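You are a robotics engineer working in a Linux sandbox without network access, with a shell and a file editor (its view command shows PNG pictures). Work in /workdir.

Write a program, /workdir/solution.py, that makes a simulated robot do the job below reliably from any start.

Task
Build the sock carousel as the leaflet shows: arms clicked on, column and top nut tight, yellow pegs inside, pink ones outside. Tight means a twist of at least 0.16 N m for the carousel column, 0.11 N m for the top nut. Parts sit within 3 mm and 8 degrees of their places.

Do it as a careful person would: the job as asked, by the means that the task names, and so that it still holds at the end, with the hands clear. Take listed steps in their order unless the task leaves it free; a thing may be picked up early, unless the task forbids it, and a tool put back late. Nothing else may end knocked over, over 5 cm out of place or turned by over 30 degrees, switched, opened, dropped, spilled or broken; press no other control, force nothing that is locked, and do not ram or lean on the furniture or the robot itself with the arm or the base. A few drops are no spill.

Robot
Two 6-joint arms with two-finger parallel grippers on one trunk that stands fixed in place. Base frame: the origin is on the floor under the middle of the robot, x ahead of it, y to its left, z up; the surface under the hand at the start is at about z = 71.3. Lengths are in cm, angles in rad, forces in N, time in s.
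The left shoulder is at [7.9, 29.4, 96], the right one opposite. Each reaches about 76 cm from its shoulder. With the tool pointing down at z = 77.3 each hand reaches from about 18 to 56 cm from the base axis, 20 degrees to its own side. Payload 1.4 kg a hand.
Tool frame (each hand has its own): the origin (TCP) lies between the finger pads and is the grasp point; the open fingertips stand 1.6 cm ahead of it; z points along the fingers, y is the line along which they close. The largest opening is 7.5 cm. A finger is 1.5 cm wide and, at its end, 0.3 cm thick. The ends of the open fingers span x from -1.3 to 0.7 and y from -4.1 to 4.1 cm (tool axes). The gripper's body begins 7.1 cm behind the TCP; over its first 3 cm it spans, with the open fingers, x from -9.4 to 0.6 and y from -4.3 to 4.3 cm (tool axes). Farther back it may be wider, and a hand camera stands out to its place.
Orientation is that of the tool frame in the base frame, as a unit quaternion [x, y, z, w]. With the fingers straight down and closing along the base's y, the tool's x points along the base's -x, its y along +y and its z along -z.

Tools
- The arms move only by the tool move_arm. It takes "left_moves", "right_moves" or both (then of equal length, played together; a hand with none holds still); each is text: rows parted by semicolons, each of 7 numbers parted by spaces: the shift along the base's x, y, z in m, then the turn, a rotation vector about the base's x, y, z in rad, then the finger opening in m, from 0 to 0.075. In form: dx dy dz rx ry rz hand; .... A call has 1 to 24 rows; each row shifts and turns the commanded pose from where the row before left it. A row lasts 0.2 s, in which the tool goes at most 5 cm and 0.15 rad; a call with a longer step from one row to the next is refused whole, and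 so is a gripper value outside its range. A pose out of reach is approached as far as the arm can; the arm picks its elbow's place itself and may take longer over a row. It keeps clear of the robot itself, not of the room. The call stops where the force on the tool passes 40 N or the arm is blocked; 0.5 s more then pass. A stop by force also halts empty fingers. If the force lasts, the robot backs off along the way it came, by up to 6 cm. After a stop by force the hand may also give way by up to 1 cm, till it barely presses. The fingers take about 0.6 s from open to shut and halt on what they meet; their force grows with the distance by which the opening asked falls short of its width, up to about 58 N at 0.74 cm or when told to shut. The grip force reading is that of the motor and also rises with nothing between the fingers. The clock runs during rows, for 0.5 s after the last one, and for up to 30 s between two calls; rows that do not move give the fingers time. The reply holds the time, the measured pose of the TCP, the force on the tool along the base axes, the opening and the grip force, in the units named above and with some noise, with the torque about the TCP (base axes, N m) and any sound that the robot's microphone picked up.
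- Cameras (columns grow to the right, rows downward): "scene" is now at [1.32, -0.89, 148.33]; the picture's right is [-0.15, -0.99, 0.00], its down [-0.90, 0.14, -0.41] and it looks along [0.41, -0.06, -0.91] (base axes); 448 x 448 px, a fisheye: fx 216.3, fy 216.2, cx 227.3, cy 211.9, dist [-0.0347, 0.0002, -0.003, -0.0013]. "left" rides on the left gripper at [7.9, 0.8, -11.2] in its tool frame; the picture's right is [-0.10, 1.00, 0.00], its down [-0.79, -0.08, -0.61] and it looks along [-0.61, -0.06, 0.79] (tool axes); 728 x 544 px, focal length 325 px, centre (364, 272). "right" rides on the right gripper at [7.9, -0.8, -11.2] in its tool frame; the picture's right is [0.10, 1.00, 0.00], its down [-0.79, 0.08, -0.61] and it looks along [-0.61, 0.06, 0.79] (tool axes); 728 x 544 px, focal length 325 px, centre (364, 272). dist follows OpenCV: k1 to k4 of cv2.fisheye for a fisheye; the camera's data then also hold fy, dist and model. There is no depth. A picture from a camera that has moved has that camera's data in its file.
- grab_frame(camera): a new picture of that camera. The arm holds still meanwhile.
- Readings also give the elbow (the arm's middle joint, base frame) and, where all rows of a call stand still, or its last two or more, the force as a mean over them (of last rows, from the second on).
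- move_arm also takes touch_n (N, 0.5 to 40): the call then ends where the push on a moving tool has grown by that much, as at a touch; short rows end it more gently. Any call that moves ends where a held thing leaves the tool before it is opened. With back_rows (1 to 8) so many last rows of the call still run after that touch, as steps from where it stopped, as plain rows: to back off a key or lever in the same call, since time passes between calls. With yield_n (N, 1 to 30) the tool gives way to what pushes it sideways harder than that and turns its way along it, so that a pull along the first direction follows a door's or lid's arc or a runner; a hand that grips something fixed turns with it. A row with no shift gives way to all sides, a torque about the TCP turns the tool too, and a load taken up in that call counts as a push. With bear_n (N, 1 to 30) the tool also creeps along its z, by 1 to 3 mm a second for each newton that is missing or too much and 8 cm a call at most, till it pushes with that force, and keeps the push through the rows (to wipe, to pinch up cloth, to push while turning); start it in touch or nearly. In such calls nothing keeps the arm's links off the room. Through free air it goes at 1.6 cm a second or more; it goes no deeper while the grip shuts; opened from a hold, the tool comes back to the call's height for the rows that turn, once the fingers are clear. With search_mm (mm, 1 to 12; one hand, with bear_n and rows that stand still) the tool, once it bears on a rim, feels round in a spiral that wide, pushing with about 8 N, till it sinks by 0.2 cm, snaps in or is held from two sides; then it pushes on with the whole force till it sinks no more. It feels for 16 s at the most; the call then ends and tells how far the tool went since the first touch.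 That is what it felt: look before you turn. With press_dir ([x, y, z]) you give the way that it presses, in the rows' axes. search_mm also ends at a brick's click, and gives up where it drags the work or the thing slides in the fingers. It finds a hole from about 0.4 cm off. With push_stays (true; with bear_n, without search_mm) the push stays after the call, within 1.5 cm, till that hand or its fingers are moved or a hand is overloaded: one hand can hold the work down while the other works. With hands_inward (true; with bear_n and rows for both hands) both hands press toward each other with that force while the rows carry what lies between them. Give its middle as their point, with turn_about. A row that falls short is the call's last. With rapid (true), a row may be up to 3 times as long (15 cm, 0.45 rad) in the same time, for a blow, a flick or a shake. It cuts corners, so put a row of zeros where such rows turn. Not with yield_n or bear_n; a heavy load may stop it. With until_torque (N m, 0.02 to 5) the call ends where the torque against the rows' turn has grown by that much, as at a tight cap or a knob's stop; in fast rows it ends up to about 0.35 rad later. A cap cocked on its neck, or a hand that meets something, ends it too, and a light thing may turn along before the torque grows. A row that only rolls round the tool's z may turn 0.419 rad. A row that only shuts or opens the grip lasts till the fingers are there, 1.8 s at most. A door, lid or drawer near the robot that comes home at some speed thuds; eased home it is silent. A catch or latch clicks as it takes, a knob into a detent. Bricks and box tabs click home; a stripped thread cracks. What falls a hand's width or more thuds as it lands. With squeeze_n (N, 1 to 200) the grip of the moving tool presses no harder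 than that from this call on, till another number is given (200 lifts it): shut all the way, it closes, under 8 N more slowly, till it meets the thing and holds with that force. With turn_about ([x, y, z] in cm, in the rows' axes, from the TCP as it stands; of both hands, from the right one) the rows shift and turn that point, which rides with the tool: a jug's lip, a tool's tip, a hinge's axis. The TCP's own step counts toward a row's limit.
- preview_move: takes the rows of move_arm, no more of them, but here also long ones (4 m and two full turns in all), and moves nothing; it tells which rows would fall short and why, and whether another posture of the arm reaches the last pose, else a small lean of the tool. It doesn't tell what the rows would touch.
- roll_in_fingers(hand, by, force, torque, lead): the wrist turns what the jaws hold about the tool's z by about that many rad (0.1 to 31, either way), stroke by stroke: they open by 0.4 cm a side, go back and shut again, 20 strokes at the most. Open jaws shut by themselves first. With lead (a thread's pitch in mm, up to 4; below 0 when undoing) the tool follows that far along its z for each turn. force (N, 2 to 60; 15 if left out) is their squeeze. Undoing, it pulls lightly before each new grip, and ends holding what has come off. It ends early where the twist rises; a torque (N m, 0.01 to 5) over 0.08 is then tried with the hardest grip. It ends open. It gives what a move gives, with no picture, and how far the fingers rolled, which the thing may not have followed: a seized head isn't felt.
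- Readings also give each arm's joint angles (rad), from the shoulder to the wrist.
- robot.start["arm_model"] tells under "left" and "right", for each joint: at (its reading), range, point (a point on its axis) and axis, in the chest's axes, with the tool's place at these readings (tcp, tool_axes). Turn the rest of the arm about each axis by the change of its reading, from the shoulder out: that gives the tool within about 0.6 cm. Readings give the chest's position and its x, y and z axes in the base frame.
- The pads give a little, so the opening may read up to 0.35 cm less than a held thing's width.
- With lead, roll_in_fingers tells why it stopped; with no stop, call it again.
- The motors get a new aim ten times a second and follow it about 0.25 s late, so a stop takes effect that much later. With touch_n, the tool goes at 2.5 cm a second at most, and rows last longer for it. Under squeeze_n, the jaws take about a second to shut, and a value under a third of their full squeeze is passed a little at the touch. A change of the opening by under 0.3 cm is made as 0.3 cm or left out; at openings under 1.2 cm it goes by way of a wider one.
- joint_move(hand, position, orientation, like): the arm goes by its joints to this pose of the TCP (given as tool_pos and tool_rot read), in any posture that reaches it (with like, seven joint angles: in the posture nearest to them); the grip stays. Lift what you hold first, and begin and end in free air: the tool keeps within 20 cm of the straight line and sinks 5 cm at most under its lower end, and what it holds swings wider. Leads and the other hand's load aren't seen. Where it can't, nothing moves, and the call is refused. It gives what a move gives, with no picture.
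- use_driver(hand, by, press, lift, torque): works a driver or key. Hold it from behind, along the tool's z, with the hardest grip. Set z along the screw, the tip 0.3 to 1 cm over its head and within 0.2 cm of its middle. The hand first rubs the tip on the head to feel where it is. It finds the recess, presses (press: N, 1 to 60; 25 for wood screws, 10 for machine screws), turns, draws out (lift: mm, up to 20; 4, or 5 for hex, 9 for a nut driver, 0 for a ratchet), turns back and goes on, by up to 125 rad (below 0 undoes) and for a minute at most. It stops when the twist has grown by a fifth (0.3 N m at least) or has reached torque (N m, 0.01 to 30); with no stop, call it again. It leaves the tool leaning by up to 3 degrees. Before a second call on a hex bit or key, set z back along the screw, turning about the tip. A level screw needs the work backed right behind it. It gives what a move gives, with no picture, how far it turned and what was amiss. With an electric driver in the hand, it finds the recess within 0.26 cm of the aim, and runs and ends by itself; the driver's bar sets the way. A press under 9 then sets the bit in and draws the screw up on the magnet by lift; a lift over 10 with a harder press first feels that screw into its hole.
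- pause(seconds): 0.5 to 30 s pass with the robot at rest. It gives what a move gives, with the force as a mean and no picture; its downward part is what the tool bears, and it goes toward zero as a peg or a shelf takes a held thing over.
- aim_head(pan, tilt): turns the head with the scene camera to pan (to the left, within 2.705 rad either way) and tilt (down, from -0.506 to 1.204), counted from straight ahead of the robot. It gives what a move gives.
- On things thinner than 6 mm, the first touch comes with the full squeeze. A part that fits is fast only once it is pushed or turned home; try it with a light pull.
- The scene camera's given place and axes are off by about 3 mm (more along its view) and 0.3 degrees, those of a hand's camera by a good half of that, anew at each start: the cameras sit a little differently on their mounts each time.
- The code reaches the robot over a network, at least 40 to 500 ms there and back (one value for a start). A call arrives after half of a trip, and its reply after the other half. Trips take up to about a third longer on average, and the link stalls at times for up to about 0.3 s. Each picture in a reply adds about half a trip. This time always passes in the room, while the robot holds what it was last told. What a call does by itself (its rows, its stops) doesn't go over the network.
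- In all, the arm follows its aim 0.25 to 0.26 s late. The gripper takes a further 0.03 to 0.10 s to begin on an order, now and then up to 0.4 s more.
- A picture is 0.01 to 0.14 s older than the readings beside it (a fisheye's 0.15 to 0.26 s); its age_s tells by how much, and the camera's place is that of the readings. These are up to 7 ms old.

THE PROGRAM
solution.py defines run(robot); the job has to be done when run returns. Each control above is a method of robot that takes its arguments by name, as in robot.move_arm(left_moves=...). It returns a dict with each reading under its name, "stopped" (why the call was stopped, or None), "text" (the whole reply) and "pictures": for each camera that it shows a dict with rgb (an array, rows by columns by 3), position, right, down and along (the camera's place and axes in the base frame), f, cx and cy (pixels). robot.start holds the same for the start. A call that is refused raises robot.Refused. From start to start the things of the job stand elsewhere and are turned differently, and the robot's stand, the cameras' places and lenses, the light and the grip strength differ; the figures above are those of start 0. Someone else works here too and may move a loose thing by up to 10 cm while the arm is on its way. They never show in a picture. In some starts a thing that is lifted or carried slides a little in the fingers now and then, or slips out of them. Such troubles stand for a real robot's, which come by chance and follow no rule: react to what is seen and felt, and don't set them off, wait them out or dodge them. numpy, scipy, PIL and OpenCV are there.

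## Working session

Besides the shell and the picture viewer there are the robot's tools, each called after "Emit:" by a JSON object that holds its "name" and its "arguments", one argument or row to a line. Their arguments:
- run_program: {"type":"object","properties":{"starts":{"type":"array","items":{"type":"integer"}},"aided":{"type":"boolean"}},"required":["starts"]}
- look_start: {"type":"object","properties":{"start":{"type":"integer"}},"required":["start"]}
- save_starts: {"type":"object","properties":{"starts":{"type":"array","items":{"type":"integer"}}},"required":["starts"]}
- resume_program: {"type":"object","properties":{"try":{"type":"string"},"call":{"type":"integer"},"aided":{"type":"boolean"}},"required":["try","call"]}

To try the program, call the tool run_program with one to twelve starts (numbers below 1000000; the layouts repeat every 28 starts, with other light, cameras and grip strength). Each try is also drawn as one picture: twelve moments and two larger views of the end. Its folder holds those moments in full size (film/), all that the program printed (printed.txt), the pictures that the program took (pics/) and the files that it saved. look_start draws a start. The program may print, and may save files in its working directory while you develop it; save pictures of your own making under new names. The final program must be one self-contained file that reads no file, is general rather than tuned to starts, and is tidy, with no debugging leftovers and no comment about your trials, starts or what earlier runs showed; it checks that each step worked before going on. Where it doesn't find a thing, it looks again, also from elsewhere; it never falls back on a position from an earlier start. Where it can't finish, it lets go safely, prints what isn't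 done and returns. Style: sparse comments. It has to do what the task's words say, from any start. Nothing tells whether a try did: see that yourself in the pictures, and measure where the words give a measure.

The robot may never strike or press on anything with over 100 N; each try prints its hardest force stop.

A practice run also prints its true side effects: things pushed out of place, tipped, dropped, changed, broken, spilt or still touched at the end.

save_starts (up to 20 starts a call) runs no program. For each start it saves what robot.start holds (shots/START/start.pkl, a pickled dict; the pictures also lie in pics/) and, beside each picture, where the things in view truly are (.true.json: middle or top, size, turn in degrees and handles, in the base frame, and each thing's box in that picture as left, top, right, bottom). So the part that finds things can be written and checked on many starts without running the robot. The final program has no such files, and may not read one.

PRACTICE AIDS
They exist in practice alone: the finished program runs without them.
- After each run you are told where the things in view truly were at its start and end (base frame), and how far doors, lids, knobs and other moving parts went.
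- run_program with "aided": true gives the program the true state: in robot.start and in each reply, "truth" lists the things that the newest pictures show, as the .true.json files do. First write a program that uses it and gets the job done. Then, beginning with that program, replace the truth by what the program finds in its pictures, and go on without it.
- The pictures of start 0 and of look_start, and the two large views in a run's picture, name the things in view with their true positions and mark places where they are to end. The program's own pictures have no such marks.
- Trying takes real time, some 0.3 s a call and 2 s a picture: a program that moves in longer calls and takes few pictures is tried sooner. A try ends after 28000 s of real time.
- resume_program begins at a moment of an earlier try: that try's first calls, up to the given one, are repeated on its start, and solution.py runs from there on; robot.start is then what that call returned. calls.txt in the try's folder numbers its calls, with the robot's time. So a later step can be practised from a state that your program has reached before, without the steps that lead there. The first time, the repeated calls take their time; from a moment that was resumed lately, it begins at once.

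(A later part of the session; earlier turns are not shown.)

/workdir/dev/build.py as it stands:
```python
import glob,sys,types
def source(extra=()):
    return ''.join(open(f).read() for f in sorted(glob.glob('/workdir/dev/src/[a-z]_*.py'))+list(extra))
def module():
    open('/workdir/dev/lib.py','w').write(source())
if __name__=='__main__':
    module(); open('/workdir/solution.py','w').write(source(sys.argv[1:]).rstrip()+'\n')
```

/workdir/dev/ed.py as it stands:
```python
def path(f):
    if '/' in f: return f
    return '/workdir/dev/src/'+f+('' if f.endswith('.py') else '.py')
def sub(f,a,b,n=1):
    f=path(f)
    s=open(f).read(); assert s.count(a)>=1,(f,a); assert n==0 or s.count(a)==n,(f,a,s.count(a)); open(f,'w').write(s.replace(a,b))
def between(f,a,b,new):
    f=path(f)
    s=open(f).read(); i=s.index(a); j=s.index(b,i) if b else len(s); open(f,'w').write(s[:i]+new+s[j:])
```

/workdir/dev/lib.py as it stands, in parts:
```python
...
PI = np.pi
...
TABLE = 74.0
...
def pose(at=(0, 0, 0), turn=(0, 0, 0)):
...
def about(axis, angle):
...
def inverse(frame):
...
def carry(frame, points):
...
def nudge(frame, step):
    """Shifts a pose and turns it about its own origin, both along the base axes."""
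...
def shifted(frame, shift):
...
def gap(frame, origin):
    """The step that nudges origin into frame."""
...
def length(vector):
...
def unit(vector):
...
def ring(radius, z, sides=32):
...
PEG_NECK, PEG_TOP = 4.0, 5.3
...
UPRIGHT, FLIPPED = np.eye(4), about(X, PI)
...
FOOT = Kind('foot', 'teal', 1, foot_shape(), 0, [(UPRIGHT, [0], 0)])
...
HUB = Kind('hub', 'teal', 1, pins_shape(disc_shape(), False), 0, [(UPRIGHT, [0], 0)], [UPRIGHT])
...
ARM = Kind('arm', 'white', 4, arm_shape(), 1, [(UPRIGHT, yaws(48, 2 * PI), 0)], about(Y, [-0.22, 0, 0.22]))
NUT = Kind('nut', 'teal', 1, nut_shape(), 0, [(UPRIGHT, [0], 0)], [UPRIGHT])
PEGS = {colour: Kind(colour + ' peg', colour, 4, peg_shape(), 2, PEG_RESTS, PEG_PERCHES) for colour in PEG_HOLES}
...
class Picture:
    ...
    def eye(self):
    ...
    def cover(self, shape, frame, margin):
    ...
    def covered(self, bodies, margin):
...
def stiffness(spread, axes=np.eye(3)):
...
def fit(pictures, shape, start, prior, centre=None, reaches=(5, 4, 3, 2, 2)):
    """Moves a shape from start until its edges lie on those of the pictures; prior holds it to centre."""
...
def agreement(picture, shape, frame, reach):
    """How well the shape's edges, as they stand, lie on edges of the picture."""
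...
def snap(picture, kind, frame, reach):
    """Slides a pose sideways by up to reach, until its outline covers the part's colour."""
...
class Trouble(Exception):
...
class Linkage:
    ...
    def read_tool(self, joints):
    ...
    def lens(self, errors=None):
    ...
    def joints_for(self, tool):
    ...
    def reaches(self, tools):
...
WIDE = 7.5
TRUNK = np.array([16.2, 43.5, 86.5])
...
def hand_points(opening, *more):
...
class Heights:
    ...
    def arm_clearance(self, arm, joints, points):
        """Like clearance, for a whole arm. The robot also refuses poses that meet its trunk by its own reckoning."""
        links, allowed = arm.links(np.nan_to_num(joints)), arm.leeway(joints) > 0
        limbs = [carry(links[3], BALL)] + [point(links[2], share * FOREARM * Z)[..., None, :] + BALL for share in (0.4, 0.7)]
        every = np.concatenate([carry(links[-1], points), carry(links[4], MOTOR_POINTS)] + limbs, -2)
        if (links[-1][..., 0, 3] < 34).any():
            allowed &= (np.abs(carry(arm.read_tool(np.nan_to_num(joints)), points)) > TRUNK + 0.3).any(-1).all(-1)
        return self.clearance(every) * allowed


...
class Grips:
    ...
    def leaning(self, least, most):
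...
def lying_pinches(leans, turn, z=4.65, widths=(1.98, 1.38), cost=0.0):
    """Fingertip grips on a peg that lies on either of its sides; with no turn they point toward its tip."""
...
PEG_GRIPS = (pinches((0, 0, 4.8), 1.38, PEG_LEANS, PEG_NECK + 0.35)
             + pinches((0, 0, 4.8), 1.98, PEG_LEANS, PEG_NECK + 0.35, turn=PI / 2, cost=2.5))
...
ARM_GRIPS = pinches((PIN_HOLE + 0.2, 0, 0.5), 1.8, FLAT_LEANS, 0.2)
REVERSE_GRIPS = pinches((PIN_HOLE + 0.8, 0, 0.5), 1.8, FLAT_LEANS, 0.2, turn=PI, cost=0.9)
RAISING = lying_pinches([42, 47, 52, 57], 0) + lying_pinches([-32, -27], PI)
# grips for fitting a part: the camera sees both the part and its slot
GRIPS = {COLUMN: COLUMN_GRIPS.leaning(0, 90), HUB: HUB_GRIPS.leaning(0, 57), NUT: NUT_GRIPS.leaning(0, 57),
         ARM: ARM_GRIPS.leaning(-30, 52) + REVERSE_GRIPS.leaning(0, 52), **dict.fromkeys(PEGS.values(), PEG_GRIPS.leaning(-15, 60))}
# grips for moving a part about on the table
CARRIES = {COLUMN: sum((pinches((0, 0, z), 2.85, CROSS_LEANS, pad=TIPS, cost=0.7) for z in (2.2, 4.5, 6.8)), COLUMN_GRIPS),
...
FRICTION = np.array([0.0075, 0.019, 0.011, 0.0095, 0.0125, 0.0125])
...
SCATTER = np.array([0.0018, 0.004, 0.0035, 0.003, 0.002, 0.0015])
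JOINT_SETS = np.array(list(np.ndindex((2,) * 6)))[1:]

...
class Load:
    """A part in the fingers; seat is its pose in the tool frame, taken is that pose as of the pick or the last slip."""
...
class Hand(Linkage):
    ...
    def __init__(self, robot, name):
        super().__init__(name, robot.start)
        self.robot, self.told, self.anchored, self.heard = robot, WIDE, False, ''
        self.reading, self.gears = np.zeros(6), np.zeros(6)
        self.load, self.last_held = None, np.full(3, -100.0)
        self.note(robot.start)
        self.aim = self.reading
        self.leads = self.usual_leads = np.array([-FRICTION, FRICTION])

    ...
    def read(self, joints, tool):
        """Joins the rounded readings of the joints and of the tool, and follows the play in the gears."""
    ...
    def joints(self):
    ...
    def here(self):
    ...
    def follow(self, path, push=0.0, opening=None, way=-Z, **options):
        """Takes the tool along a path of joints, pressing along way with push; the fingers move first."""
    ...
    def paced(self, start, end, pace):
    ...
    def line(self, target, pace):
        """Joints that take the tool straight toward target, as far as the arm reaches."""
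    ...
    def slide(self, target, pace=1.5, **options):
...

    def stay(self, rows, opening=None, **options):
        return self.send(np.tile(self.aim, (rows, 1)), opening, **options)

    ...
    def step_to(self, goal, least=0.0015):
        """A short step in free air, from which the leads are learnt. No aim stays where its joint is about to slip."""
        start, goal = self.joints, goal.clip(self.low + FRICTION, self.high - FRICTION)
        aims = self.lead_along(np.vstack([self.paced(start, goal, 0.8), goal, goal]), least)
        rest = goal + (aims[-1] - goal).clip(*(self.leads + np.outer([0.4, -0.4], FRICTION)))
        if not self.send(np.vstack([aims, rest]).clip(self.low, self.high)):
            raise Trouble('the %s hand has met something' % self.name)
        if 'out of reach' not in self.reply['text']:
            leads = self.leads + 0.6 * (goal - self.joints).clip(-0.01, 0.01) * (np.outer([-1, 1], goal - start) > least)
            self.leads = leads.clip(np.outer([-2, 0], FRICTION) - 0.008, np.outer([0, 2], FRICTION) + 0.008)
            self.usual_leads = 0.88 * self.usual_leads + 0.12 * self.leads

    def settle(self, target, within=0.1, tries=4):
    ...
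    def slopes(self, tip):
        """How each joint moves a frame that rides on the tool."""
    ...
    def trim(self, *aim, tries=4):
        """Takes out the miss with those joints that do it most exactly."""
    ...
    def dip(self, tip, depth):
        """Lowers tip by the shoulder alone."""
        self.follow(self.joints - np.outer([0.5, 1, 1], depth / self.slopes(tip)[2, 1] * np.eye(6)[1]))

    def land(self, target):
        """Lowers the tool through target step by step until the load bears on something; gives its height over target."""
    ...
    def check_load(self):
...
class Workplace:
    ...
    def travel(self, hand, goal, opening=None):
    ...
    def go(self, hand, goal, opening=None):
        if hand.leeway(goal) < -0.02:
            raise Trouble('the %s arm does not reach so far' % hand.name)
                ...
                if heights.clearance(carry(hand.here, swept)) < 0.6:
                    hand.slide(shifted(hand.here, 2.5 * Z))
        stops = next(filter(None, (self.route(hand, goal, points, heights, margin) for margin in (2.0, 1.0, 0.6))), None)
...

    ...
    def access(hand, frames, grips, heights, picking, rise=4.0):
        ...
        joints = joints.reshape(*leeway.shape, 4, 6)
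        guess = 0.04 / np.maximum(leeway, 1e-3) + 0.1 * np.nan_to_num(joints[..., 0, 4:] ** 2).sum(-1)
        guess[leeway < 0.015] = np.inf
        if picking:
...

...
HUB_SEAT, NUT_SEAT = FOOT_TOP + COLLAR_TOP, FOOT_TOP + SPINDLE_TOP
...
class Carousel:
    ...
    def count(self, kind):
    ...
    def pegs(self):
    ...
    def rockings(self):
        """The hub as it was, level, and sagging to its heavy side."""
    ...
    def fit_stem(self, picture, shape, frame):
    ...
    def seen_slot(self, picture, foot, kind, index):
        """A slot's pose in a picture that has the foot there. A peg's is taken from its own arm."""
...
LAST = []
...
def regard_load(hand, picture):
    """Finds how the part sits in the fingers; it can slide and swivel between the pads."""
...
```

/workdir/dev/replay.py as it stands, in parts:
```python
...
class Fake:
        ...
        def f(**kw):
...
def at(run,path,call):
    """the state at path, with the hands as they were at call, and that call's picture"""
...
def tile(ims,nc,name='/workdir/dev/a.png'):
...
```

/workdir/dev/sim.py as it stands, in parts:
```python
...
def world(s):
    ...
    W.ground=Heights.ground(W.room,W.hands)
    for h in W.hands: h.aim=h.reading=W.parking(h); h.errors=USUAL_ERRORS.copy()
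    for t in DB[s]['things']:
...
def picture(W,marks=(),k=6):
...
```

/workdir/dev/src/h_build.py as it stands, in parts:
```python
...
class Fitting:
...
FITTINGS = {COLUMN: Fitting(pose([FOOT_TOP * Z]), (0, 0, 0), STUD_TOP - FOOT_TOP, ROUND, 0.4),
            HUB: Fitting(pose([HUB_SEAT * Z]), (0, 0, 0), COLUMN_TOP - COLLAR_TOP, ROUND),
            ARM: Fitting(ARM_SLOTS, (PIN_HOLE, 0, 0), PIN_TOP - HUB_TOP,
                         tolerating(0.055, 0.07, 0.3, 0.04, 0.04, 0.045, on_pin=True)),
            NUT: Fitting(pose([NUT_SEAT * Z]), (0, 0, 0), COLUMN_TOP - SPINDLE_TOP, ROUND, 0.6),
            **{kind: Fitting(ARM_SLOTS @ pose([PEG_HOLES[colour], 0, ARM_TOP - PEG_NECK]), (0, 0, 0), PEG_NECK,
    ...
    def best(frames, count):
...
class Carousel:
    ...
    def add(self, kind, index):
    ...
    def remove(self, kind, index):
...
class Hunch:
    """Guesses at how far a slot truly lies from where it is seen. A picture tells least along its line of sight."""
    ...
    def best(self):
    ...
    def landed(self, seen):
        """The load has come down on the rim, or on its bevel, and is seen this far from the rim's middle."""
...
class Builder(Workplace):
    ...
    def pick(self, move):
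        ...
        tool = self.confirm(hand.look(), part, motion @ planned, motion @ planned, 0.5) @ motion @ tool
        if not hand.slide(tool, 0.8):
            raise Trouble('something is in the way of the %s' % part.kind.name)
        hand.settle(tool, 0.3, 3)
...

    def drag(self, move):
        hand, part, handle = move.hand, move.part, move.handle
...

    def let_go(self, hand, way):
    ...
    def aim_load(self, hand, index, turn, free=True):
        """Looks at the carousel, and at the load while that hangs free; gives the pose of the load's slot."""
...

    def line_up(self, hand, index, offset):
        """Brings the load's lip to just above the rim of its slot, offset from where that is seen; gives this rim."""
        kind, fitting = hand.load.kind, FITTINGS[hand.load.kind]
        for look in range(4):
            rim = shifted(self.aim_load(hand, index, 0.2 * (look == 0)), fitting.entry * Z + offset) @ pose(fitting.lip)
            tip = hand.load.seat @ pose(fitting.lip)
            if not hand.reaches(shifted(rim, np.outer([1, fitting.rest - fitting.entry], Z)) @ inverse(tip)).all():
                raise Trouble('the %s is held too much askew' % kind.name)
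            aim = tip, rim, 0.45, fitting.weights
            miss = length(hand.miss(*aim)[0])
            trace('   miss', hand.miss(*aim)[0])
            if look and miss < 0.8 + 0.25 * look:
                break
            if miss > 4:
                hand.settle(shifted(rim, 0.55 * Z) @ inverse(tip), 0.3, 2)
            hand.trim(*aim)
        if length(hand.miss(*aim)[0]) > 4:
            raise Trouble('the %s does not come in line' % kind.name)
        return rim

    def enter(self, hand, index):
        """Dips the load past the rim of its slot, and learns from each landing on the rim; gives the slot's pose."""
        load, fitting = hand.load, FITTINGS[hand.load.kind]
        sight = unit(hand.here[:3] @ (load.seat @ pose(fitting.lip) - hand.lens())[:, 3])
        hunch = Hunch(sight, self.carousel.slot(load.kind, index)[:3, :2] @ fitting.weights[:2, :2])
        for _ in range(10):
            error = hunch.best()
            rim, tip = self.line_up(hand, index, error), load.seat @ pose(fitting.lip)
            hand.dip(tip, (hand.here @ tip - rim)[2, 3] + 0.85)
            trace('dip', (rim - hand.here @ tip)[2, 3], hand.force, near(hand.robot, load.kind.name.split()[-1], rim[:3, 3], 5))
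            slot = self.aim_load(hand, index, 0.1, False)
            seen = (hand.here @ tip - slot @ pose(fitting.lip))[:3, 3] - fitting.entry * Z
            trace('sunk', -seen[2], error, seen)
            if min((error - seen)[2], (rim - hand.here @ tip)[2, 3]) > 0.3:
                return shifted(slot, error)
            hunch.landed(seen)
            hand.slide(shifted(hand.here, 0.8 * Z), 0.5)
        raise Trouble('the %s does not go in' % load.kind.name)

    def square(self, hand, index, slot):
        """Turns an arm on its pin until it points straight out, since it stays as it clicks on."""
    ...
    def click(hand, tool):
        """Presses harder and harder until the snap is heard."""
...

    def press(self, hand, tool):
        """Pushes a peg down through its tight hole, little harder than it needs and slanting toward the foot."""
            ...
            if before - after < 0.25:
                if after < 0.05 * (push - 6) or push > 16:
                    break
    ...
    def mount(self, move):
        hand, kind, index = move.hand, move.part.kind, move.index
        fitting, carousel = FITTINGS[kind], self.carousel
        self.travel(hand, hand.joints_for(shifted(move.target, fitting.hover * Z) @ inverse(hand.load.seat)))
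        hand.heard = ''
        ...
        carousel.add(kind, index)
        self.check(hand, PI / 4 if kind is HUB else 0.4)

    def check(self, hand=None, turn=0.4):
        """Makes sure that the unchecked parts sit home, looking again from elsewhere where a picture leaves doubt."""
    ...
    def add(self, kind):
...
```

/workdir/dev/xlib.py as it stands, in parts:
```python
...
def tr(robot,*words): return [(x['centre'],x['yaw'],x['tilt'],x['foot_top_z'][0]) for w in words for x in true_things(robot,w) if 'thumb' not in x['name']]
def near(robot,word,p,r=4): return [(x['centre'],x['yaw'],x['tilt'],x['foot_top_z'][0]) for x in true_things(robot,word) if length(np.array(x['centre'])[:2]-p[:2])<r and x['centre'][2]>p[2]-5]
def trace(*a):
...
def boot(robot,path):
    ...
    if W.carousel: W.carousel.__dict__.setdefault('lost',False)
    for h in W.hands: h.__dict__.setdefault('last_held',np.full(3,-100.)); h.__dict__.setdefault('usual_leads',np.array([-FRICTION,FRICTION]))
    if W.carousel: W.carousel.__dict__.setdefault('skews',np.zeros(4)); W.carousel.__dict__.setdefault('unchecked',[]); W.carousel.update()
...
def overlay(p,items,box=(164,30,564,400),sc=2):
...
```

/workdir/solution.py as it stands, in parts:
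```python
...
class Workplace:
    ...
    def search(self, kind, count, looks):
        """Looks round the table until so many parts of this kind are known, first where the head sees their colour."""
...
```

```bash
cd /workdir && cp -r dev/src dev/src057 && cat > /tmp/e.py <<'EOF'
from ed import *
# trunk
sub('e_space','''            allowed &= (np.abs(carry(arm.read_tool(np.nan_to_num(joints)), points)) > TRUNK + 0.3).any(-1).all(-1)''',
'''            allowed &= (np.abs(carry(arm.read_tool(np.nan_to_num(joints)), hand_points(WIDE))) > TRUNK + 0.8).any(-1).all(-1)''')
sub('e_space','''RAISING = lying_pinches([42, 47, 52, 57], 0) + lying_pinches([-32, -27], PI)''',
'''RAISING = lying_pinches([-32, -27], PI) + lying_pinches([42, 47, 52, 57], 0, cost=5)''')
sub('e_space','''         ARM: ARM_GRIPS.leaning(-30, 52) + REVERSE_GRIPS.leaning(0, 52), **dict.fromkeys(PEGS.values(), PEG_GRIPS.leaning(-15, 60))}''',
'''         ARM: ARM_GRIPS.leaning(-30, 52) + REVERSE_GRIPS.leaning(0, 52),
         **dict.fromkeys(PEGS.values(), PEG_GRIPS.leaning(-15, 60) + lying_pinches([-32, -27], PI, cost=3))}''')
# hand
sub('f_hand','''        self.load, self.last_held = None, np.full(3, -100.0)''','''        self.load, self.last_held, self.failures = None, np.full(3, -100.0), []''')
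sub('f_hand','''            leads = self.leads + 0.6 * (goal - self.joints).clip(-0.01, 0.01) * (np.outer([-1, 1], goal - start) > least)
            self.leads = leads.clip(np.outer([-2, 0], FRICTION) - 0.008, np.outer([0, 2], FRICTION) + 0.008)
            self.usual_leads = 0.88 * self.usual_leads + 0.12 * self.leads
''','''            sent, moved = (np.outer([-1, 1], end - start) > least for end in (goal, self.joints))
            leads = self.leads + 0.6 * (goal - self.joints).clip(-0.01, 0.01) * sent
            self.leads = leads.clip(np.outer([-1.4, 0.6], FRICTION) - 0.007, np.outer([-0.6, 1.4], FRICTION) + 0.007)
            self.usual_leads = self.usual_leads + 0.12 * (self.leads - self.usual_leads) * (sent & moved)
''')
sub('f_hand','''    def stay(self, rows''','''    def lift(self, height, pace=1.5):
        """Straight up as far as the arm reaches, and the rest by the shoulder."""
        path = self.line(shifted(self.here, height * Z), pace)
        rest = (height + (self.here - self.tool(path[-1]))[2, 3]) / self.slopes(UPRIGHT)[2, 1]
        self.follow(np.vstack([path, self.paced(path[-1], path[-1] + rest * SHOULDER, pace)]))

    def stay(self, rows''')
sub('f_hand','''depth / self.slopes(tip)[2, 1] * np.eye(6)[1]))''','''depth / self.slopes(tip)[2, 1] * SHOULDER))''')
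sub('f_hand','''JOINT_SETS = ''','''SHOULDER = np.eye(6)[1]
JOINT_SETS = ''')
# planning
sub('g_job','''        guess = 0.04 / np.maximum(leeway, 1e-3) + 0.1 * np.nan_to_num(joints[..., 0, 4:] ** 2).sum(-1)
''','''        guess = 0.04 / np.maximum(leeway, 1e-3) + 0.1 * (joints[..., 0, 4:] ** 2).sum(-1) + 0.1 / (joints[..., 2].min(-1) - 0.3) ** 2
        for failure in hand.failures:
            guess += 6 * np.exp(-(length(joints[..., 0, :] - failure) / 0.3) ** 2)
''')
sub('g_job','''                    hand.slide(shifted(hand.here, 2.5 * Z))''','''                    hand.lift(2.5)''')
import re
p='/workdir/dev/src/h_build.py'; s=open(p).read()
s=re.sub(r'hand\.slide\(shifted\(hand\.here, ([45]) \* Z\)(, 0\.8)?\)',r'hand.lift(\1\2)',s); open(p,'w').write(s)
between('h_build','''        if not hand.slide(tool, 0.8):
            raise Trouble('something is in the way''','''    def drag(self, move):''','''        hand.failures.append(hand.joints_for(tool))
        if not hand.slide(tool, 0.8):
            raise Trouble('something is in the way of the %s' % part.kind.name)
        hand.settle(tool, 0.3, 3)
        trace('pick miss', gap(tool, hand.here))
        if length(gap(tool, hand.here)[:3]) > 0.7:
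            raise Trouble('the fingers do not get round the %s' % part.kind.name)
        hand.stay(1, 0, squeeze_n=200)
        self.map.parts.remove(part)
        step = gap(inverse(hand.here) @ tool, UPRIGHT) * [1, 0, 1, 0, 1, 0]
        seat = pose(step[:3], step[3:]) @ inverse(grip)
        hand.load = Load(part.kind, seat, seat, width, move)
        hand.check_load()
        hand.failures.pop()
        hand.lift(4)
        hand.check_load()

''')
sub('h_build','''        hand.failures.append(hand.joints_for(tool))
''','''        # this posture is shunned from now on, unless the grip takes
        hand.failures.append(hand.joints_for(move.source @ grip))
''')
between('h_build','''    def line_up(self''','''    def square(self''','''    def line_up(self, hand, index, offset):
        """Brings the load's lip to just above the rim of its slot, offset from where that is seen; gives this rim."""
        kind, fitting = hand.load.kind, FITTINGS[hand.load.kind]
        for look in range(5):
            rim = shifted(self.aim_load(hand, index, 0.2 * (look == 0)), fitting.entry * Z + offset) @ pose(fitting.lip)
            tip = hand.load.seat @ pose(fitting.lip)
            over = (hand.here @ tip - rim)[:3, 3]
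            if over[2] < -0.1 and length(over[:2]) < 0.35:
                return rim
            if not hand.reaches(shifted(rim, np.outer([1, fitting.rest - fitting.entry], Z)) @ inverse(tip)).all():
                raise Trouble('the %s is held too much askew' % kind.name)
            aim = tip, rim, 0.45, fitting.weights
            miss = length(hand.miss(*aim)[0])
            trace('   miss', hand.miss(*aim)[0])
            if look and miss < 0.7 + 0.25 * look:
                break
            if miss > 4:
                hand.settle(shifted(rim, (1.1 if over[2] > 1.4 else 0.55) * Z) @ inverse(tip), 0.3, 2)
            if miss <= 4 or over[2] <= 1.4:
                hand.trim(*aim)
        if length(hand.miss(*aim)[0]) > 4:
            raise Trouble('the %s does not come in line' % kind.name)
        return rim

    def insert(self, hand, index):
        """Dips the load past the rim of its slot and takes it home; learns from each landing on the rim."""
        load, fitting = hand.load, FITTINGS[hand.load.kind]
        sight = unit(hand.here[:3] @ (load.seat @ pose(fitting.lip) - hand.lens())[:, 3])
        hunch = Hunch(sight, self.carousel.slot(load.kind, index)[:3, :2] @ fitting.weights[:2, :2])
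        is_peg = load.kind in PEGS.values()
        for dips in range(10):
            error = hunch.best()
            rim, tip = self.line_up(hand, index, error), load.seat @ pose(fitting.lip)
            hand.dip(tip, (hand.here @ tip - rim)[2, 3] + (1.1 if is_peg else 0.85))
            trace('dip', (rim - hand.here @ tip)[2, 3], hand.force, near(hand.robot, load.kind.name.split()[-1], rim[:3, 3], 5))
            slot = self.aim_load(hand, index, 0.1, False)
            seen = (hand.here @ tip - slot @ pose(fitting.lip))[:3, 3] - fitting.entry * Z
            trace('sunk', -seen[2], error, seen)
            sunk = min((error - seen)[2], (rim - hand.here @ tip)[2, 3])
            if sunk > (0.12 if is_peg else 0.3) and self.take_home(hand, index, shifted(slot, error), sunk > 0.3 or dips > 2):
                return
            hunch.landed(seen)
            hand.dip(tip, min((hand.here @ tip - rim)[2, 3], 0) - 0.7)
        raise Trouble('the %s does not go in' % load.kind.name)

    def take_home(self, hand, index, slot, sure):
        """Brings a load that seems to have entered down to its seat; tells whether it went."""
        kind, fitting = hand.load.kind, FITTINGS[hand.load.kind]
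        tool = shifted(slot, fitting.rest * Z) @ inverse(hand.load.seat)
        if kind in PEGS.values():
            return self.press(hand, tool, sure) < PEG_NECK - 1.5
        if kind is not ARM:
            return hand.land(tool) < max(fitting.entry - fitting.rest - 0.55, 0.3)
        left = (self.square(hand, index, slot) - hand.here @ hand.load.seat) @ [*fitting.lip, 1]
        if not self.click(hand, shifted(hand.here, left[2] * Z)):
            raise Trouble('the arm does not click')
        self.carousel.skews[index] = -gap(self.aim_load(hand, index, 0.1, False), hand.here @ hand.load.seat)[5]
        trace('skew', self.carousel.skews * 57.3)
        return True

''')
sub('h_build','''    def press(self, hand, tool):''','''    def press(self, hand, tool, sure=True):''')
sub('h_build','''                if after < 0.05 * (push - 6) or push > 16:''','''                if after < 0.05 * (push - 6) or push > (16 if sure or after < PEG_NECK - 1.5 else 8):''')
between('h_build','''        fitting, carousel = FITTINGS[kind], self.carousel
        self.travel''','''        self.check(hand, PI / 4''','''        self.travel(hand, hand.joints_for(shifted(move.target, FITTINGS[kind].hover * Z) @ inverse(hand.load.seat)))
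        hand.heard = ''
        self.insert(hand, index)
        trace('seated', hand.force, near(hand.robot, kind.name.split()[-1], move.target[:3, 3], 3))
        self.let_go(hand, 4.5 * Z)
        self.carousel.add(kind, index)
''')
EOF
dev/py /tmp/e.py; sed -i "s/h.__dict__.setdefault('last_held',np.full(3,-100.));/h.__dict__.setdefault('failures',[]); h.__dict__.setdefault('last_held',np.full(3,-100.));/" dev/xlib.py; sed -i 's/h.errors=USUAL_ERRORS.copy()/h.errors=USUAL_ERRORS.copy(); h.failures=[]/' dev/sim.py; grep -n "seated" dev/*.py | head; grep -n "lift(" dev/src/*.py
```

```text
dev/lib.py:2311:        trace('seated', gap(hand.here, tool), hand.force, near(hand.robot, kind.name.split()[-1], slot[:3, 3], 3))
dev/src/f_hand.py:148:    def lift(self, height, pace=1.5):
dev/src/g_job.py:86:                    hand.lift(2.5)
dev/src/h_build.py:305:        hand.lift(4)
dev/src/h_build.py:318:        hand.lift(4, 0.8)
dev/src/h_build.py:532:        hand.lift(4)
dev/src/h_build.py:553:            hand.lift(4)
dev/src/h_build.py:557:                hand.lift(5)
dev/src/h_build.py:637:                hand.lift(4, 0.8)
dev/src/h_build.py:784:        hand.lift(4)
```

```bash
cd /workdir && cat > /tmp/e.py <<'EOF'
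from ed import *
between('h_build','''    def locate(self, picture, turn=0.0):''','''    def seen_slot(self''','''    def fit_rotor(self, picture, foot, turn, slack):
        seat, scene = foot @ pose(HUB_SEAT * Z), picture.covered([(self.stem, foot)], -0.02)
        turns = np.arange(-int(turn / 0.025), int(turn / 0.025) + 1) * 0.025
        trials = [(agreement(scene, self.rotor, seat @ about(Z, angle) @ rocking, 3) - 0.05 * min(abs(angle), 0.5),
                   seat @ about(Z, angle) @ rocking) for rocking in self.rockings()[:3 if turn else 1] for angle in turns]
        scene = scene.covered([(shape, seat @ self.spun @ inverse(self.hub) @ frame) for shape, frame in self.pegs()]
                              * (turn < 0.3), 0.1)
        prior = stiffness([slack, slack, 0.1, *[0.03 if self.count(ARM) else 0.003] * 2, 0.04 if turn else 0.012])
        return max((fit([scene], self.rotor, frame, prior, nudge(frame, np.r_[seat[:3, 3] - frame[:3, 3], 0, 0, 0]),
                        (12, 9, 6) * (slack > 0.1) + (4, 3, 2, 2)) for _, frame in sorted(trials, key=lambda trial: -trial[0])[:4]),
                   key=lambda result: result.met)

    def locate(self, picture, turn=0.0):
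        """Finds the foot, and the hub, which may have spun by turn; gives the foot's pose as this picture has it."""
        stem, least = self.fit_stem(picture, self.stem, self.frame), 0.5
        if stem.met < least and stem.count > 40:
            shapes, guess, least = [self.stem] + [FOOT.shape] * (not self.count(HUB)), snap(picture, FOOT, self.frame, 3), 0.35
            stem = max(stem, *(self.fit_stem(picture, shape, guess) for shape in shapes), key=lambda result: result.met)
        found = stem.met >= least
        foot = stem.frame if found else self.frame
        LAST[:] = stem, None
        if self.count(HUB):
            rotor = self.fit_rotor(picture, foot, turn, 0.1 if found else 0.5)
            LAST[1] = rotor
            if not found and rotor.met > 0.6:
                foot, found = shifted(foot, (rotor.frame - self.hub)[:3, 3]), True
            if found:
                self.spun = inverse(foot @ pose(HUB_SEAT * Z)) @ rotor.frame
        if not found and stem.count > 40:
            self.lost = True
            raise Trouble('the carousel is not where it was')
        self.frame = pose([*foot[:2, 3], TABLE])
        return foot

''')
EOF
dev/py /tmp/e.py; awk -F'[][]' '$2>=370 && $2<=392' runs/056_start12/trace.txt | cut -c1-170 | tail -14;  awk -F'[][]' '$2>=539 && $2<=553' runs/056_start15/trace.txt | cut -c1-170 | tail; cat > /tmp/p.py <<'EOF'
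from replay import *
ims=[]
for run,st,calls in (('56.12',355,[384,386,388,389]),('56.15',539,[550,551])):
  for c in calls:
    r=at(run,st,c)
    if not r: continue
    W,h,p=r; C=W.carousel
    if c==389:
        C.add(ARM,[i for i in range(4) if (ARM,i) not in C.filled][0])
    try: f=C.locate(p,0.4); print(run,c,f[:3,3],[(x.met,x.count) for x in LAST[:2]],tr(W.robot,'foot'))
    except Trouble as e: print(run,c,e,[(x.met,x.count) for x in LAST[:2]])
    ims.append(overlay(p,[(C.stem,LAST[0].frame,(0,255,255)),(C.rotor,LAST[1].frame,(0,255,0))],sc=1.5))
tile(ims,3)
EOF
dev/py /tmp/p.py
```

```text
   [374] met 0.77/58 0.88/459 dz 0.06 spun [-0.1  -0.18  0.13] [  0.   -0.6 139.1] [(140.0, 0)]  ERR nut lean 40 along -0.21 prior -0.23 lat 0.07
[374]    miss [-0.66  2.08 -0.54  0.07 -0.58 -0.  ]
[379]    held 0.67 91.00 [0.99 0.03 1.94]
   [379] met 0.81/60 0.90/461 dz 0.01 spun [-0.06 -0.07  0.04] [ -0.1  -0.4 139.1] [(140.0, 0)]  ERR nut lean 40 along -0.03 prior -0.07 lat 0.06
[379]    miss [-2.57  2.25 -0.63  0.37 -0.4   0.  ]
[381]    held 0.68 91.00 [0.99 0.02 1.95]
   [381] met 0.82/61 0.90/442 dz 0.01 spun [-0.06 -0.09  0.06] [ -0.   -0.4 139. ] [(140.0, 0)]  ERR nut lean 40 along -0.07 prior -0.11 lat 0.09
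[381]    miss [ 0.12  0.14 -0.27 -0.21 -0.63 -0.  ]
[382] dip 0.56 [-1.7 -3.4  1.4] [([31.0, 19.1, 88.6], 96.0, 0, 87.6)]
   [383] met 0.87/79 0.89/405 dz -0.01 spun [-0.01  0.02  0.07] [  0.3  -0.2 139.1] [(140.0, 0)]  ERR nut lean 40 along 0.03 prior -0.00 lat 0.01
[383] sunk 0.51 [-0.02 -0.04  0.02] [ 0.01 -0.04 -0.51]
[384]    land -0.26 0.05 [ 2.7  5.1 -0.5]
[385] seated [-0.14  0.1  -0.01  0.    0.    0.  ] [ 0.5  1.4 -0.3] [([31.0, 19.1, 88.6], 96.0, 0, 87.6)]
[389] TROUBLE the carousel is not where it was
[539] move yellow peg 1.38 left [0.35] [0.1] [1.38] 0 [56.95 15.37 76.64]
[541] confirm yellow peg 0.96 52.31 1.00 1.00 [-0.22 -0.    0.2  -0.    0.    0.  ] [-0. -0.  0.]
[545] confirm yellow peg 0.94 58.88 0.98 1.00 [ 0.06  0.01 -0.09  0.    0.    0.03] [ 0.08  0.01 -0.09]
[547] pick miss [-0.06  0.   -0.1   0.   -0.    0.  ]
[551]    held 0.87 53.78 [1.69 0.15 5.93]
[551] TROUBLE the carousel is not where it wasTraceback (most recent call last):
  File "/tmp/p.py", line 9, in <module>
    C.add(ARM,[i for i in range(4) if (ARM,i) not in C.filled][0])
              ~~~~~~~~~~~~~~~~~~~~~~~~~~~~~~~~~~~~~~~~~~~~~~~~^^^
IndexError: list index out of range
```

```bash
cd /workdir && cat > /tmp/p.py <<'EOF'
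from replay import *
ims=[]
for run,st,calls in (('56.12',355,[389]),('56.15',539,[551])):
  for c in calls:
    r=at(run,st,c)
    if not r: continue
    W,h,p=r; C=W.carousel
    if c==389: C.add(NUT,0)
    else:
        g=PEG_GRIPS.leaning(20,20)[[0]]; h.load=Load(PEGS['yellow'],inverse(g.frames[0]),inverse(g.frames[0]),1.38,None); regard_load(h,p); p.cover(h.load.kind.shape,h.here@h.load.seat,0.1)
    print('map',C.frame[:3,3])
    try: f=C.locate(p,0.4); print(run,c,f[:3,3],[(x.met,x.count) for x in LAST[:2]],tr(W.robot,'foot'))
    except Trouble as e: print(run,c,e,[(x.met,x.count) for x in LAST[:2]])
    ims.append(overlay(p,[(C.stem,LAST[0].frame,(0,255,255)),(C.rotor,LAST[1].frame,(0,255,0))],sc=1.5))
tile(ims,2)
EOF
dev/py /tmp/p.py
```

```text
map [30.67 19.39 74.  ]
56.12 389 [30.65 19.38 74.09] [(np.float64(0.2613020723132744), np.float64(93.08071594237369)), (np.float64(0.8926217279793065), np.float64(380.0))] [([31.0, 19.1, 75.8], -56.0, 0, 74.0)]
[539]    held 0.87 53.78 [1.7  0.15 5.89]
map [35.12 23.22 74.  ]
56.15 551 the carousel is not where it was [(np.float64(0.24368062269083715), np.float64(60.99951314175577)), (np.float64(0.5173629384743785), np.float64(267.0))]
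```

View /workdir/dev/a.png

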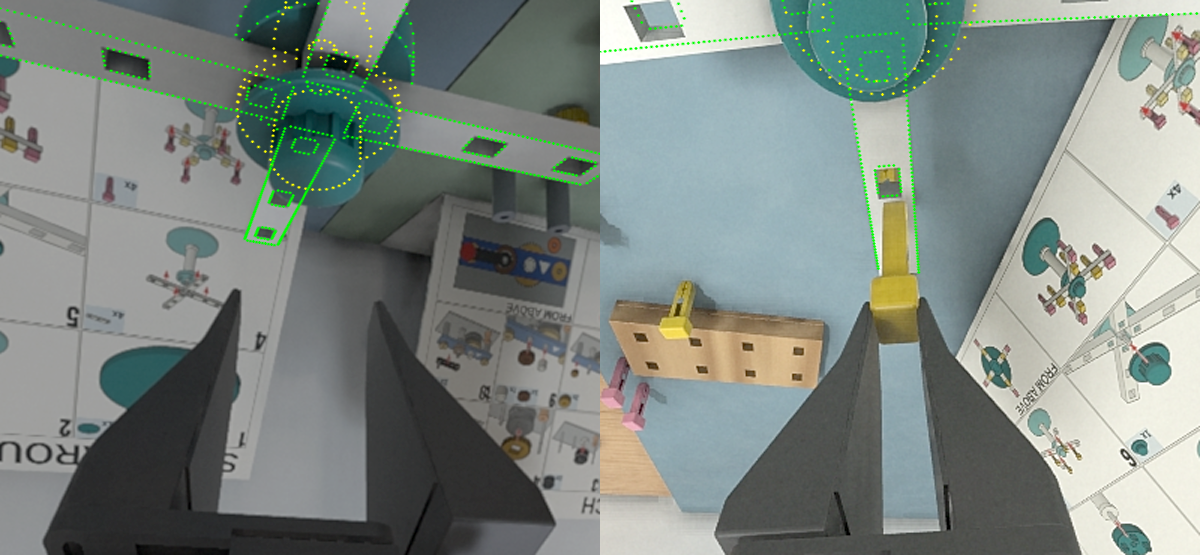

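```bash
cd /workdir && cat > /tmp/e.py <<'EOF'
from ed import *
sub('h_build','''                        (12, 9, 6) * (slack > 0.1) + (4, 3, 2, 2)) for _, frame''','''                        (8, 6) * (slack > 0.1) + (4, 3, 2, 2)) for _, frame''')
sub('h_build','''            rotor = self.fit_rotor(picture, foot, turn, 0.1 if found else 0.5)
''','''            feet = [foot] if found else [foot, *shifted(foot, ring(0.8, 0, 6))]
            rotor = max((self.fit_rotor(picture, each, turn, 0.1 if found else 0.5) for each in feet), key=lambda result: result.met)
''')
EOF
dev/py /tmp/e.py; time dev/py /tmp/p.py
```

```text
map [30.67 19.39 74.  ]
56.12 389 [30.65 19.38 74.09] [(np.float64(0.2613020723132744), np.float64(93.08071594237369)), (np.float64(0.8926398664686317), np.float64(380.0))] [([31.0, 19.1, 75.8], -56.0, 0, 74.0)]
[539]    held 0.87 53.78 [1.7  0.15 5.89]
map [35.12 23.22 74.  ]
56.15 551 [34.99 22.82 74.13] [(np.float64(0.24368062269083715), np.float64(60.99951314175577)), (np.float64(0.9324532020861994), np.float64(280.0))] [([35.2, 22.9, 75.8], -82.0, 0, 74.0)]
real	0m11.994s
user	0m11.344s
sys	0m0.570s
```

```bash
cd /workdir && dev/simall "list(range(28))" 260 | sort -n
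```

```text
     BAD [('arm', 'no hand can take hol', [(array([ 19.7, -22.3]), 15)]), ('pink peg', 'no hand can take hol', [(array([ 18.2, -30.5]), 12)])]
0 36s ~ar10:3.3 ~cl*90:7.3 Cl75:3.0 >hl52:67.6[d72 roll-116 way2@179 yaw44] >hl52:62.4[d71 roll-85 way3@-161 yaw44] ~nl40:3.5 >hl52:5.8[d68 roll-3 way6@-140 yaw45] Hl46:1.3 Al52:3.7 Al*20:4.0 Al0:4.4 ~al10:6.1 Al*10:2.5 Nl20:0.8 Yl20:1.6 Yr*30:2.2 s-90 Yr*30:3
1 27s ~cr*-90:6.3 Cr60:1.2 Hr20:0.8 Ar*10:2.5 Al40:2.8 Ar*20:3.6 ~ar30:7.4 Ar20:3.1 Nr30:1.0 Yr20:1.5 Yr*30:2.1 Yl*30:2.3 Yr*-15:3.7 Pr20:1.4 s60 Pr10:2.8 Pl20:1.6 Pr*40:3.0 
2 25s ~al10:3.8 Cl68:3.9 Hr40:1.8 Al10:2.5 Al*20:2.5 Al0:2.7 Al*20:4.3 Nr52:2.0 Yl20:1.5 Yl20:1.6 Yr20:3.4 Yr*40:4.4 Pr20:1.5 Pl*40:3.2 s60 Pr20:3.4 s90 Pr*30:3.9 
3 30s ~yr10:5.7 ~yr20:5.9 ~pr10:6.5 Cr60:2.1 Hr10:0.9 Ar*20:2.4 Ar20:2.7 Ar0:3.3 Ar*30:4.3 Nr30:1.0 Yr10:1.3 Yr20:1.4 Yr10:1.4 Yr20:1.5 Pr10:1.5 Pr10:1.6 Pr10:2.1 Pr20:1.6 
4 28s ~cl*-70:6.6 Cr68:2.1 Hl20:0.8 Al0:2.5 Al10:2.8 Al0:2.8 >ar52:10.1[d70 roll88 way3@178 yaw-28] s-60 Ar52:5.1 Nl40:1.1 Yl10:1.4 Yl20:1.5 Yr*50:3.6 Yr*30:4.0 Pl20:1.4 Pr20:1.6 Pr*30:2.4 Pr*50:3.5 
5 27s ~ar10:3.0 ~pr*-15:7.3 ~pr10:5.8 Cr75:2.7 Hr46:1.3 Ar*20:2.2 Ar20:2.5 Ar*30:3.8 Ar0:4.4 Nr20:0.7 Yr10:1.5 Yr10:1.5 Yr*0:2.0 Yr10:1.4 Pr20:1.4 Pr10:1.4 Pr10:1.7 Pr*0:1.8 
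6 30s ~al10:3.4 ~cl-40:3.7 Cl0:0.5 Hl30:1.3 Al10:2.5 Ar30:3.3 Al*10:4.1 Al*10:4.5 ~nl*46:6.8 Nl20:0.8 Yl20:1.4 Yr*50:3.5 Yr*50:3.9 Yr*40:10.6 Pl20:1.3 Pr20:1.5 Pl20:2.0 s120 Pl*50:5.4 
7 41s ~ar30:3.9 ~pl*-15:10.9 ~cl*-70:6.4 Cl68:1.8 Hr46:1.3 Al30:2.6 Ar30:2.7 Ar-30:3.3 Ar*10:3.3 >nr52:7.0[d69 roll61 way6@-118 yaw147] Nr52:2.1 Yr20:1.4 Yr*40:2.5 Yr*50:3.9 Yr*40:5.9 Pl20:1.5 Pr20:1.5 Pl*30:1.8 Pr*50:5.1 
8 26s ~cr*-70:6.3 Cl75:2.6 Hr30:1.0 Ar*20:2.6 Ar20:2.7 Ar*10:2.8 Ar10:3.6 Nr20:0.7 Yr10:1.4 Yr10:1.7 Yr20:1.8 Yr*30:1.9 Pr10:1.4 Pr10:1.5 Pr20:1.8 Pr20:2.2 
9 35s ~yr10:5.7 ~pr10:5.9 ~pr10:6.0 ~cr-50:4.2 Cl30:0.6 Hr30:0.8 Ar*10:2.5 Ar*20:3.1 s90 Ar-15:5.0 ~al10:5.9 Al10:3.0 Nr30:1.0 Yr20:1.4 Yl*30:2.2 Yr*30:2.3 Yr*40:3.2 Pr20:1.3 Pr20:2.2 Pr*40:2.5 s-90 Pr10:2.9 
10 38s ~ar10:2.8 ~yr10:5.9 ~cl-50:5.0 Cr68:1.5 Hr30:0.8 Ar*10:2.8 Al*10:3.4 s-120 Ar*10:4.7 >ar52:50.0[d24 roll-78 way3@26 yaw-146] ~pr20:5.9 >al40:6.3[d40 roll15 way3@68 yaw-24] Al10:2.5 Nr40:0.9 Yr20:1.4 Yl*30:1.9 Yr*40:2.5 s-60 Yr20:3.0 Pr20:1.4 Pr*40:2.8 s
11 39s ~pr30:6.2 ~cl90:7.0 ~cl*70:6.6 Cl30:0.7 ~yr*40:7.3 >hr52:7.4[d70 roll-90 way12@-122 yaw-62] Hr52:1.8 Al10:2.3 Al0:2.5 Al-15:2.8 s120 Al20:4.8 Nl30:1.1 Yl20:1.4 Yl20:1.5 Yr*30:2.2 Yr*40:3.4 Pr20:1.6 Pr20:2.0 Pl*40:3.0 Pr*50:3.7 
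12 29s ~pr10:5.7 Cl30:0.9 Hl30:1.0 Al20:2.4 Al10:2.6 Al10:3.4 s60 Ar*40:5.2 Nl52:1.5 Yr*30:1.9 Yl*30:2.2 Yr*50:4.2 >yr72:22.9[d74 roll64 way6@-167 yaw-89] Yl*50:6.1 Pr20:1.4 Pl10:1.5 Pl10:1.7 Pl10:1.8 
13 27s ~cl*-50:5.6 Cl30:0.7 Hl20:1.3 Al0:2.6 Al10:2.8 Ar40:3.6 >al15:8.2[d32 roll6 way12@8 yaw9] s90 Al0:4.4 Nr52:1.3 Yl20:1.6 Yr*30:1.8 Yl10:2.3 s60 Yr*30:3.3 Pl10:1.3 Pl10:1.4 Pr*40:2.4 s-90 Pl*60:10.7 
14 24s ~cr115:6.3 Cr60:1.3 Hr30:1.0 Ar*30:4.1 Ar*40:4.4 Al30:4.4 s120 Ar*30:5.6 Nr52:1.9 Yl20:1.7 Yl20:2.4 s-60 Yr20:2.9 s-90 Yr20:3.1 Pl10:1.7 Pr20:1.7 s-90 Pr20:3.4 Pr*40:5.0 
15 40s ~pr30:6.2 ~yr40:6.4 ~cr*130:15.1 Cl68:3.4 Hl30:1.3 Al*20:2.4 Al20:2.7 Al0:3.1 ~ar30:6.7 Al*10:2.7 Nl46:1.5 Yl10:1.4 Yl20:1.6 Yl*0:2.1 Yl20:3.6 Pl10:1.6 Pl20:1.5 Pr*30:1.9 s150 Pr*30:3.7 
16 32s ~pr40:6.2 ~cr*-90:6.8 Cl68:1.7 Hr40:1.5 Al*10:2.3 Al0:2.6 Al*10:3.7 s150 Ar40:6.4 >nr57:6.6[d71 roll91 way6@-118 yaw-45] Nr52:1.9 Yl20:1.4 Yl20:1.7 Yl10:2.2 Yr*40:3.2 Pl10:1.5 Pr20:1.5 s-60 Pr20:2.9 s-90 Pr*50:6.6 
17 24s ~yr*0:7.0 Cr75:2.8 Hr20:0.8 Ar*10:2.4 Al20:2.9 Ar0:3.2 Nr20:0.9 Yr10:1.3 Yr20:1.5 Yr10:1.7 Yr20:2.4 Pr10:1.4 Pr20:1.5 Pr10:1.6 
18 33s ~cl115:14.2 ~cr*-50:8.0 Cl0:0.5 Hr40:1.2 Al10:2.5 Al0:2.7 ~al10:6.1 Al0:2.9 ~ar30:7.8 Al*10:3.5 Nr52:3.3 Yl20:1.4 Yl10:1.8 Yl10:2.0 s60 Yr*50:5.1 Pl10:1.5 Pl*0:1.6 Pr*30:2.0 Pl*30:2.7 
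19 47s ~al10:3.0 ~al30:3.5 Cl60:1.8 Hl40:1.1 Al20:2.4 Al*20:2.6 Al-15:2.6 Al10:2.7 ~yr*50:7.8 ~yl*50:8.4 >nr57:66.2[d73 roll94 way6@-102 yaw-88] ~pr30:6.8 ~yr40:6.4 >nr57:6.3[d72 roll90 way6@-138 yaw-84] Nr52:1.7 Yl10:1.5 Yl10:1.7 Yl10:1.5 Yr*30:2.1 Pl10:1.5 P
20 19s ~ar10:8.4 Cr68:2.0 Hl20:0.9 Al10:2.5 Al*20:2.5 Ar52:3.1 >ar52:14.2[d72 roll-74 way9@-163 yaw-89] Al52:8.0 Nr46:1.0 Yl20:1.6 Yl20:1.6 Yl*40:5.1 Yl*40:5.2 Pl20:1.3 Pl*0:1.6 Pl10:1.7 Pl*40:4.9 
21 29s ~ar30:4.6 ~cl*-50:5.3 Cl0:0.5 Hl40:1.1 Al*20:2.4 Al10:2.5 Al*20:2.9 Al10:3.2 Nr46:1.5 Yl20:1.7 Yl*30:2.2 Yr*30:3.6 s60 Yr*50:7.3 Pr20:1.4 s-60 Pr20:3.0 Pl*10:3.9 Pr*50:7.9 
22 27s ~al30:3.3 ~al30:3.8 ~pl30:5.9 ~pr30:6.1 ~cr*-50:6.0 Cl30:0.6 Hl40:1.4 Al10:2.5 Al10:3.1 Al30:3.7 ~al30:6.8 Al*10:3.1 Nr46:2.6 Yl10:1.4 Yr*30:2.0 s-90 Yr*30:3.6 s-60 Yr*60:7.2 Pl20:1.4 Pr*30:1.8 Pl*30:1.8 s120 Pr*40:4.2 
23 28s ~pr*50:8.0 ~cr-40:3.8 Cl0:0.7 Hl30:1.0 Al*20:2.4 Al10:2.5 Al10:2.9 Al10:2.7 Nr40:1.1 Yr20:2.1 Yr*40:3.7 Yr*50:6.0 s60 Yl*60:9.4 Pr20:1.5 Pl10:1.5 s-60 Pr20:3.1 s-90 Pr*30:3.6 
24 24s ~cl*-50:8.6 Cl0:0.6 Hl20:1.0 Al10:2.5 Al0:2.8 Al0:2.6 s-60 Al-15:4.3 >nl46:9.8[d67 roll46 way3@-46 yaw123] Nl52:4.4 Yl20:1.3 Yl*0:1.6 Yr*40:4.4 s-60 Yl*50:6.6 Pl10:1.3 Pr*30:1.8 s120 Pr*30:3.4 s90 Pr*30:3.7 
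25 34s ~yl10:6.0 ~cl*-70:7.1 Cr75:3.1 Hl10:1.0 Al10:2.5 Al-15:3.0 Ar40:3.1 s30 Al*40:5.2 >nl52:59.0[d67 roll-88 way3@-158 yaw38] >nl46:14.0[d64 roll-6 way6@3 yaw39] Nl52:9.3 Yl10:1.4 Yl20:1.6 Yl20:1.9 s30 Yr*30:3.3 Pr20:1.9 Pl*30:2.1 Pr*50:3.6 s-90 Pl*40:5.9 
26 42s ~ar10:3.2 ~yr30:6.1 ~cl-60:5.4 Cr68:1.7 Hl30:1.0 Al*20:2.3 Al*20:2.6 Al0:4.3 >ar40:47.1[d62 roll52 way12@-133 yaw-80] ~ar30:8.0 Al*10:2.6 >nr57:60.2[d71 roll82 way6@-162 yaw-8] >nr52:5.4[d65 roll50 way6@-140 yaw-6] Nr40:1.1 Yl10:1.5 Yr20:1.6 Yr*40:2.5 Y
27 24s ~yr10:6.0 Cl30:0.6 Hl40:1.2 Al*10:2.4 Al30:2.8 Al-15:2.9 Al*30:4.2 Nl20:0.7 Yl10:1.4 Yr*30:1.8 Yr*50:3.4 s150 Yl*60:8.4 Pl10:1.4 Pr20:1.5 s-60 Pr20:2.9 s-90 Pr*40:4.3 
```

```bash
cd /workdir && cat > /tmp/p.py <<'EOF'
import pickle, numpy as np, re, collections, sys
sys.path.insert(0,'/workdir')
from solution import *
from scipy.optimize import least_squares
np.set_printoptions(precision=2, suppress=True, linewidth=200)
data, sh = pickle.load(open('runs/057_start35/probe.pkl','rb'))
sh=dict(sh)
T=[];O=[];S=[]
for name, tools, op, text in data:
    m=re.search(r'\(row (\d+): ([^;)]*); short by ([\d.]+)',text)
    if m and int(m.group(1))>2 and 'body' in m.group(2):
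        k=int(m.group(1))-1
        t=tools[k].copy(); t[0,3]+=float(m.group(3))
        if t[2,3]<88: T.append(t);O.append(op);S.append(name=='left')
T=np.array(T);O=np.array(O);S=np.array(S)
print(len(T))
def dist(p,box):
    d=np.stack([p[...,0]-box[0],p[...,2]-box[1]],-1)
    return np.where((d>0).any(-1),length(np.maximum(d,0)),d.max(-1))
rng=np.random.default_rng(0)
M=np.array([1,-1,1])
def model(x,T):
    # mirrored capsules
    s=x[2:].reshape(-1,7); out=[]
    for a,b,r in zip(s[:,:3],s[:,3:6],s[:,6]):
        p=np.linspace(a,b,7); p=np.vstack([p,p*M])
        out.append(dist(carry(T,p),x[:2]).min(1)-r)
    return np.array(out)
init=np.array([[0,4,1,-2,4,-5,1.5],[-9,4,-7,0,4,-7,2],[8,1,-11,8,1,-13,2],[-8,4,-6,-1,4,0,1.5]])
for K in (2,3,4):
  best=None
  for trial in range(12):
    x0=np.r_[15,85,(init[[3,2]] if K==2 else init[:K]).ravel()+rng.normal(size=7*K)*0.8]
    def f(x): return np.r_[model(x,T).min(0),(x-x0)*.02]
    r=least_squares(f,x0,loss='soft_l1',f_scale=0.15)
    if best is None or r.cost<best.cost: best=r
  m=model(best.x,T)
  print(K,best.cost,best.x[:2],np.round(best.x[2:].reshape(-1,7),1).tolist(),np.bincount(m.argmin(0)),np.percentile(m.min(0),[0,2,16,50,84,98,100]))
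  print([ (o, np.round(m.min(0)[O==o].mean(),2)) for o in set(O)], m.min(0)[S].mean())
cur=np.array([ (np.abs(carry(t,hand_points(WIDE)))-TRUNK).max(-1).min() for t,o in zip(T,O)])
print('wide',np.percentile(cur,[0,2,16,50,84,98,100]), np.percentile(cur[T[:,2,3]<80],[0,2,16,50,84,98,100]))
EOF
dev/py /tmp/p.py
```

```text
378
2 18.0108631400477 [13.79 84.28] [[-7.8, 5.3, -6.8, -0.2, 3.7, -1.0, 4.4], [8.7, 2.8, -10.6, 10.9, 0.4, -11.8, 2.0]] [335  43] [-0.97 -0.79 -0.4  -0.    0.55  1.72  4.57]
[(np.float64(1.3), np.float64(0.1)), (np.float64(3.5), np.float64(0.16)), (np.float64(7.5), np.float64(0.03))] 0.10202457883996803
3 5.657492182790179 [15.52 85.26] [[0.3, 3.8, 1.4, 0.4, 5.9, -6.1, 1.4], [-8.6, 5.7, -6.3, -0.5, 3.7, -0.8, 1.9], [9.9, 1.9, -9.8, 11.2, -0.5, -12.3, -0.1]] [257  90  31] [-1.16 -0.38 -0.14  0.01  0.13  0.74  4.67]
[(np.float64(1.3), np.float64(0.03)), (np.float64(3.5), np.float64(0.05)), (np.float64(7.5), np.float64(0.02))] 0.042256313653885054
4 4.754541440733677 [15.57 85.29] [[0.7, 3.9, 1.6, 0.8, 5.9, -5.9, 1.0], [-8.3, 5.2, -6.1, -0.4, 5.2, -5.6, 2.3], [9.8, 1.9, -9.9, 11.1, -0.5, -12.4, -0.1], [-6.5, 5.3, -4.9, -0.4, 3.9, 1.4, 1.2]] [182 112  32  52] [-1.2  -0.34 -0.12  0.01  0.12  0.71  4.7 ]
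[(np.float64(1.3), np.float64(0.02)), (np.float64(3.5), np.float64(0.03)), (np.float64(7.5), np.float64(0.04))] 0.04163538391252542
wide [-1.54 -1.29 -0.47 -0.08  0.32  0.59  4.28] [-1.54 -1.39 -0.71 -0.17  0.11  0.43  0.58]
```

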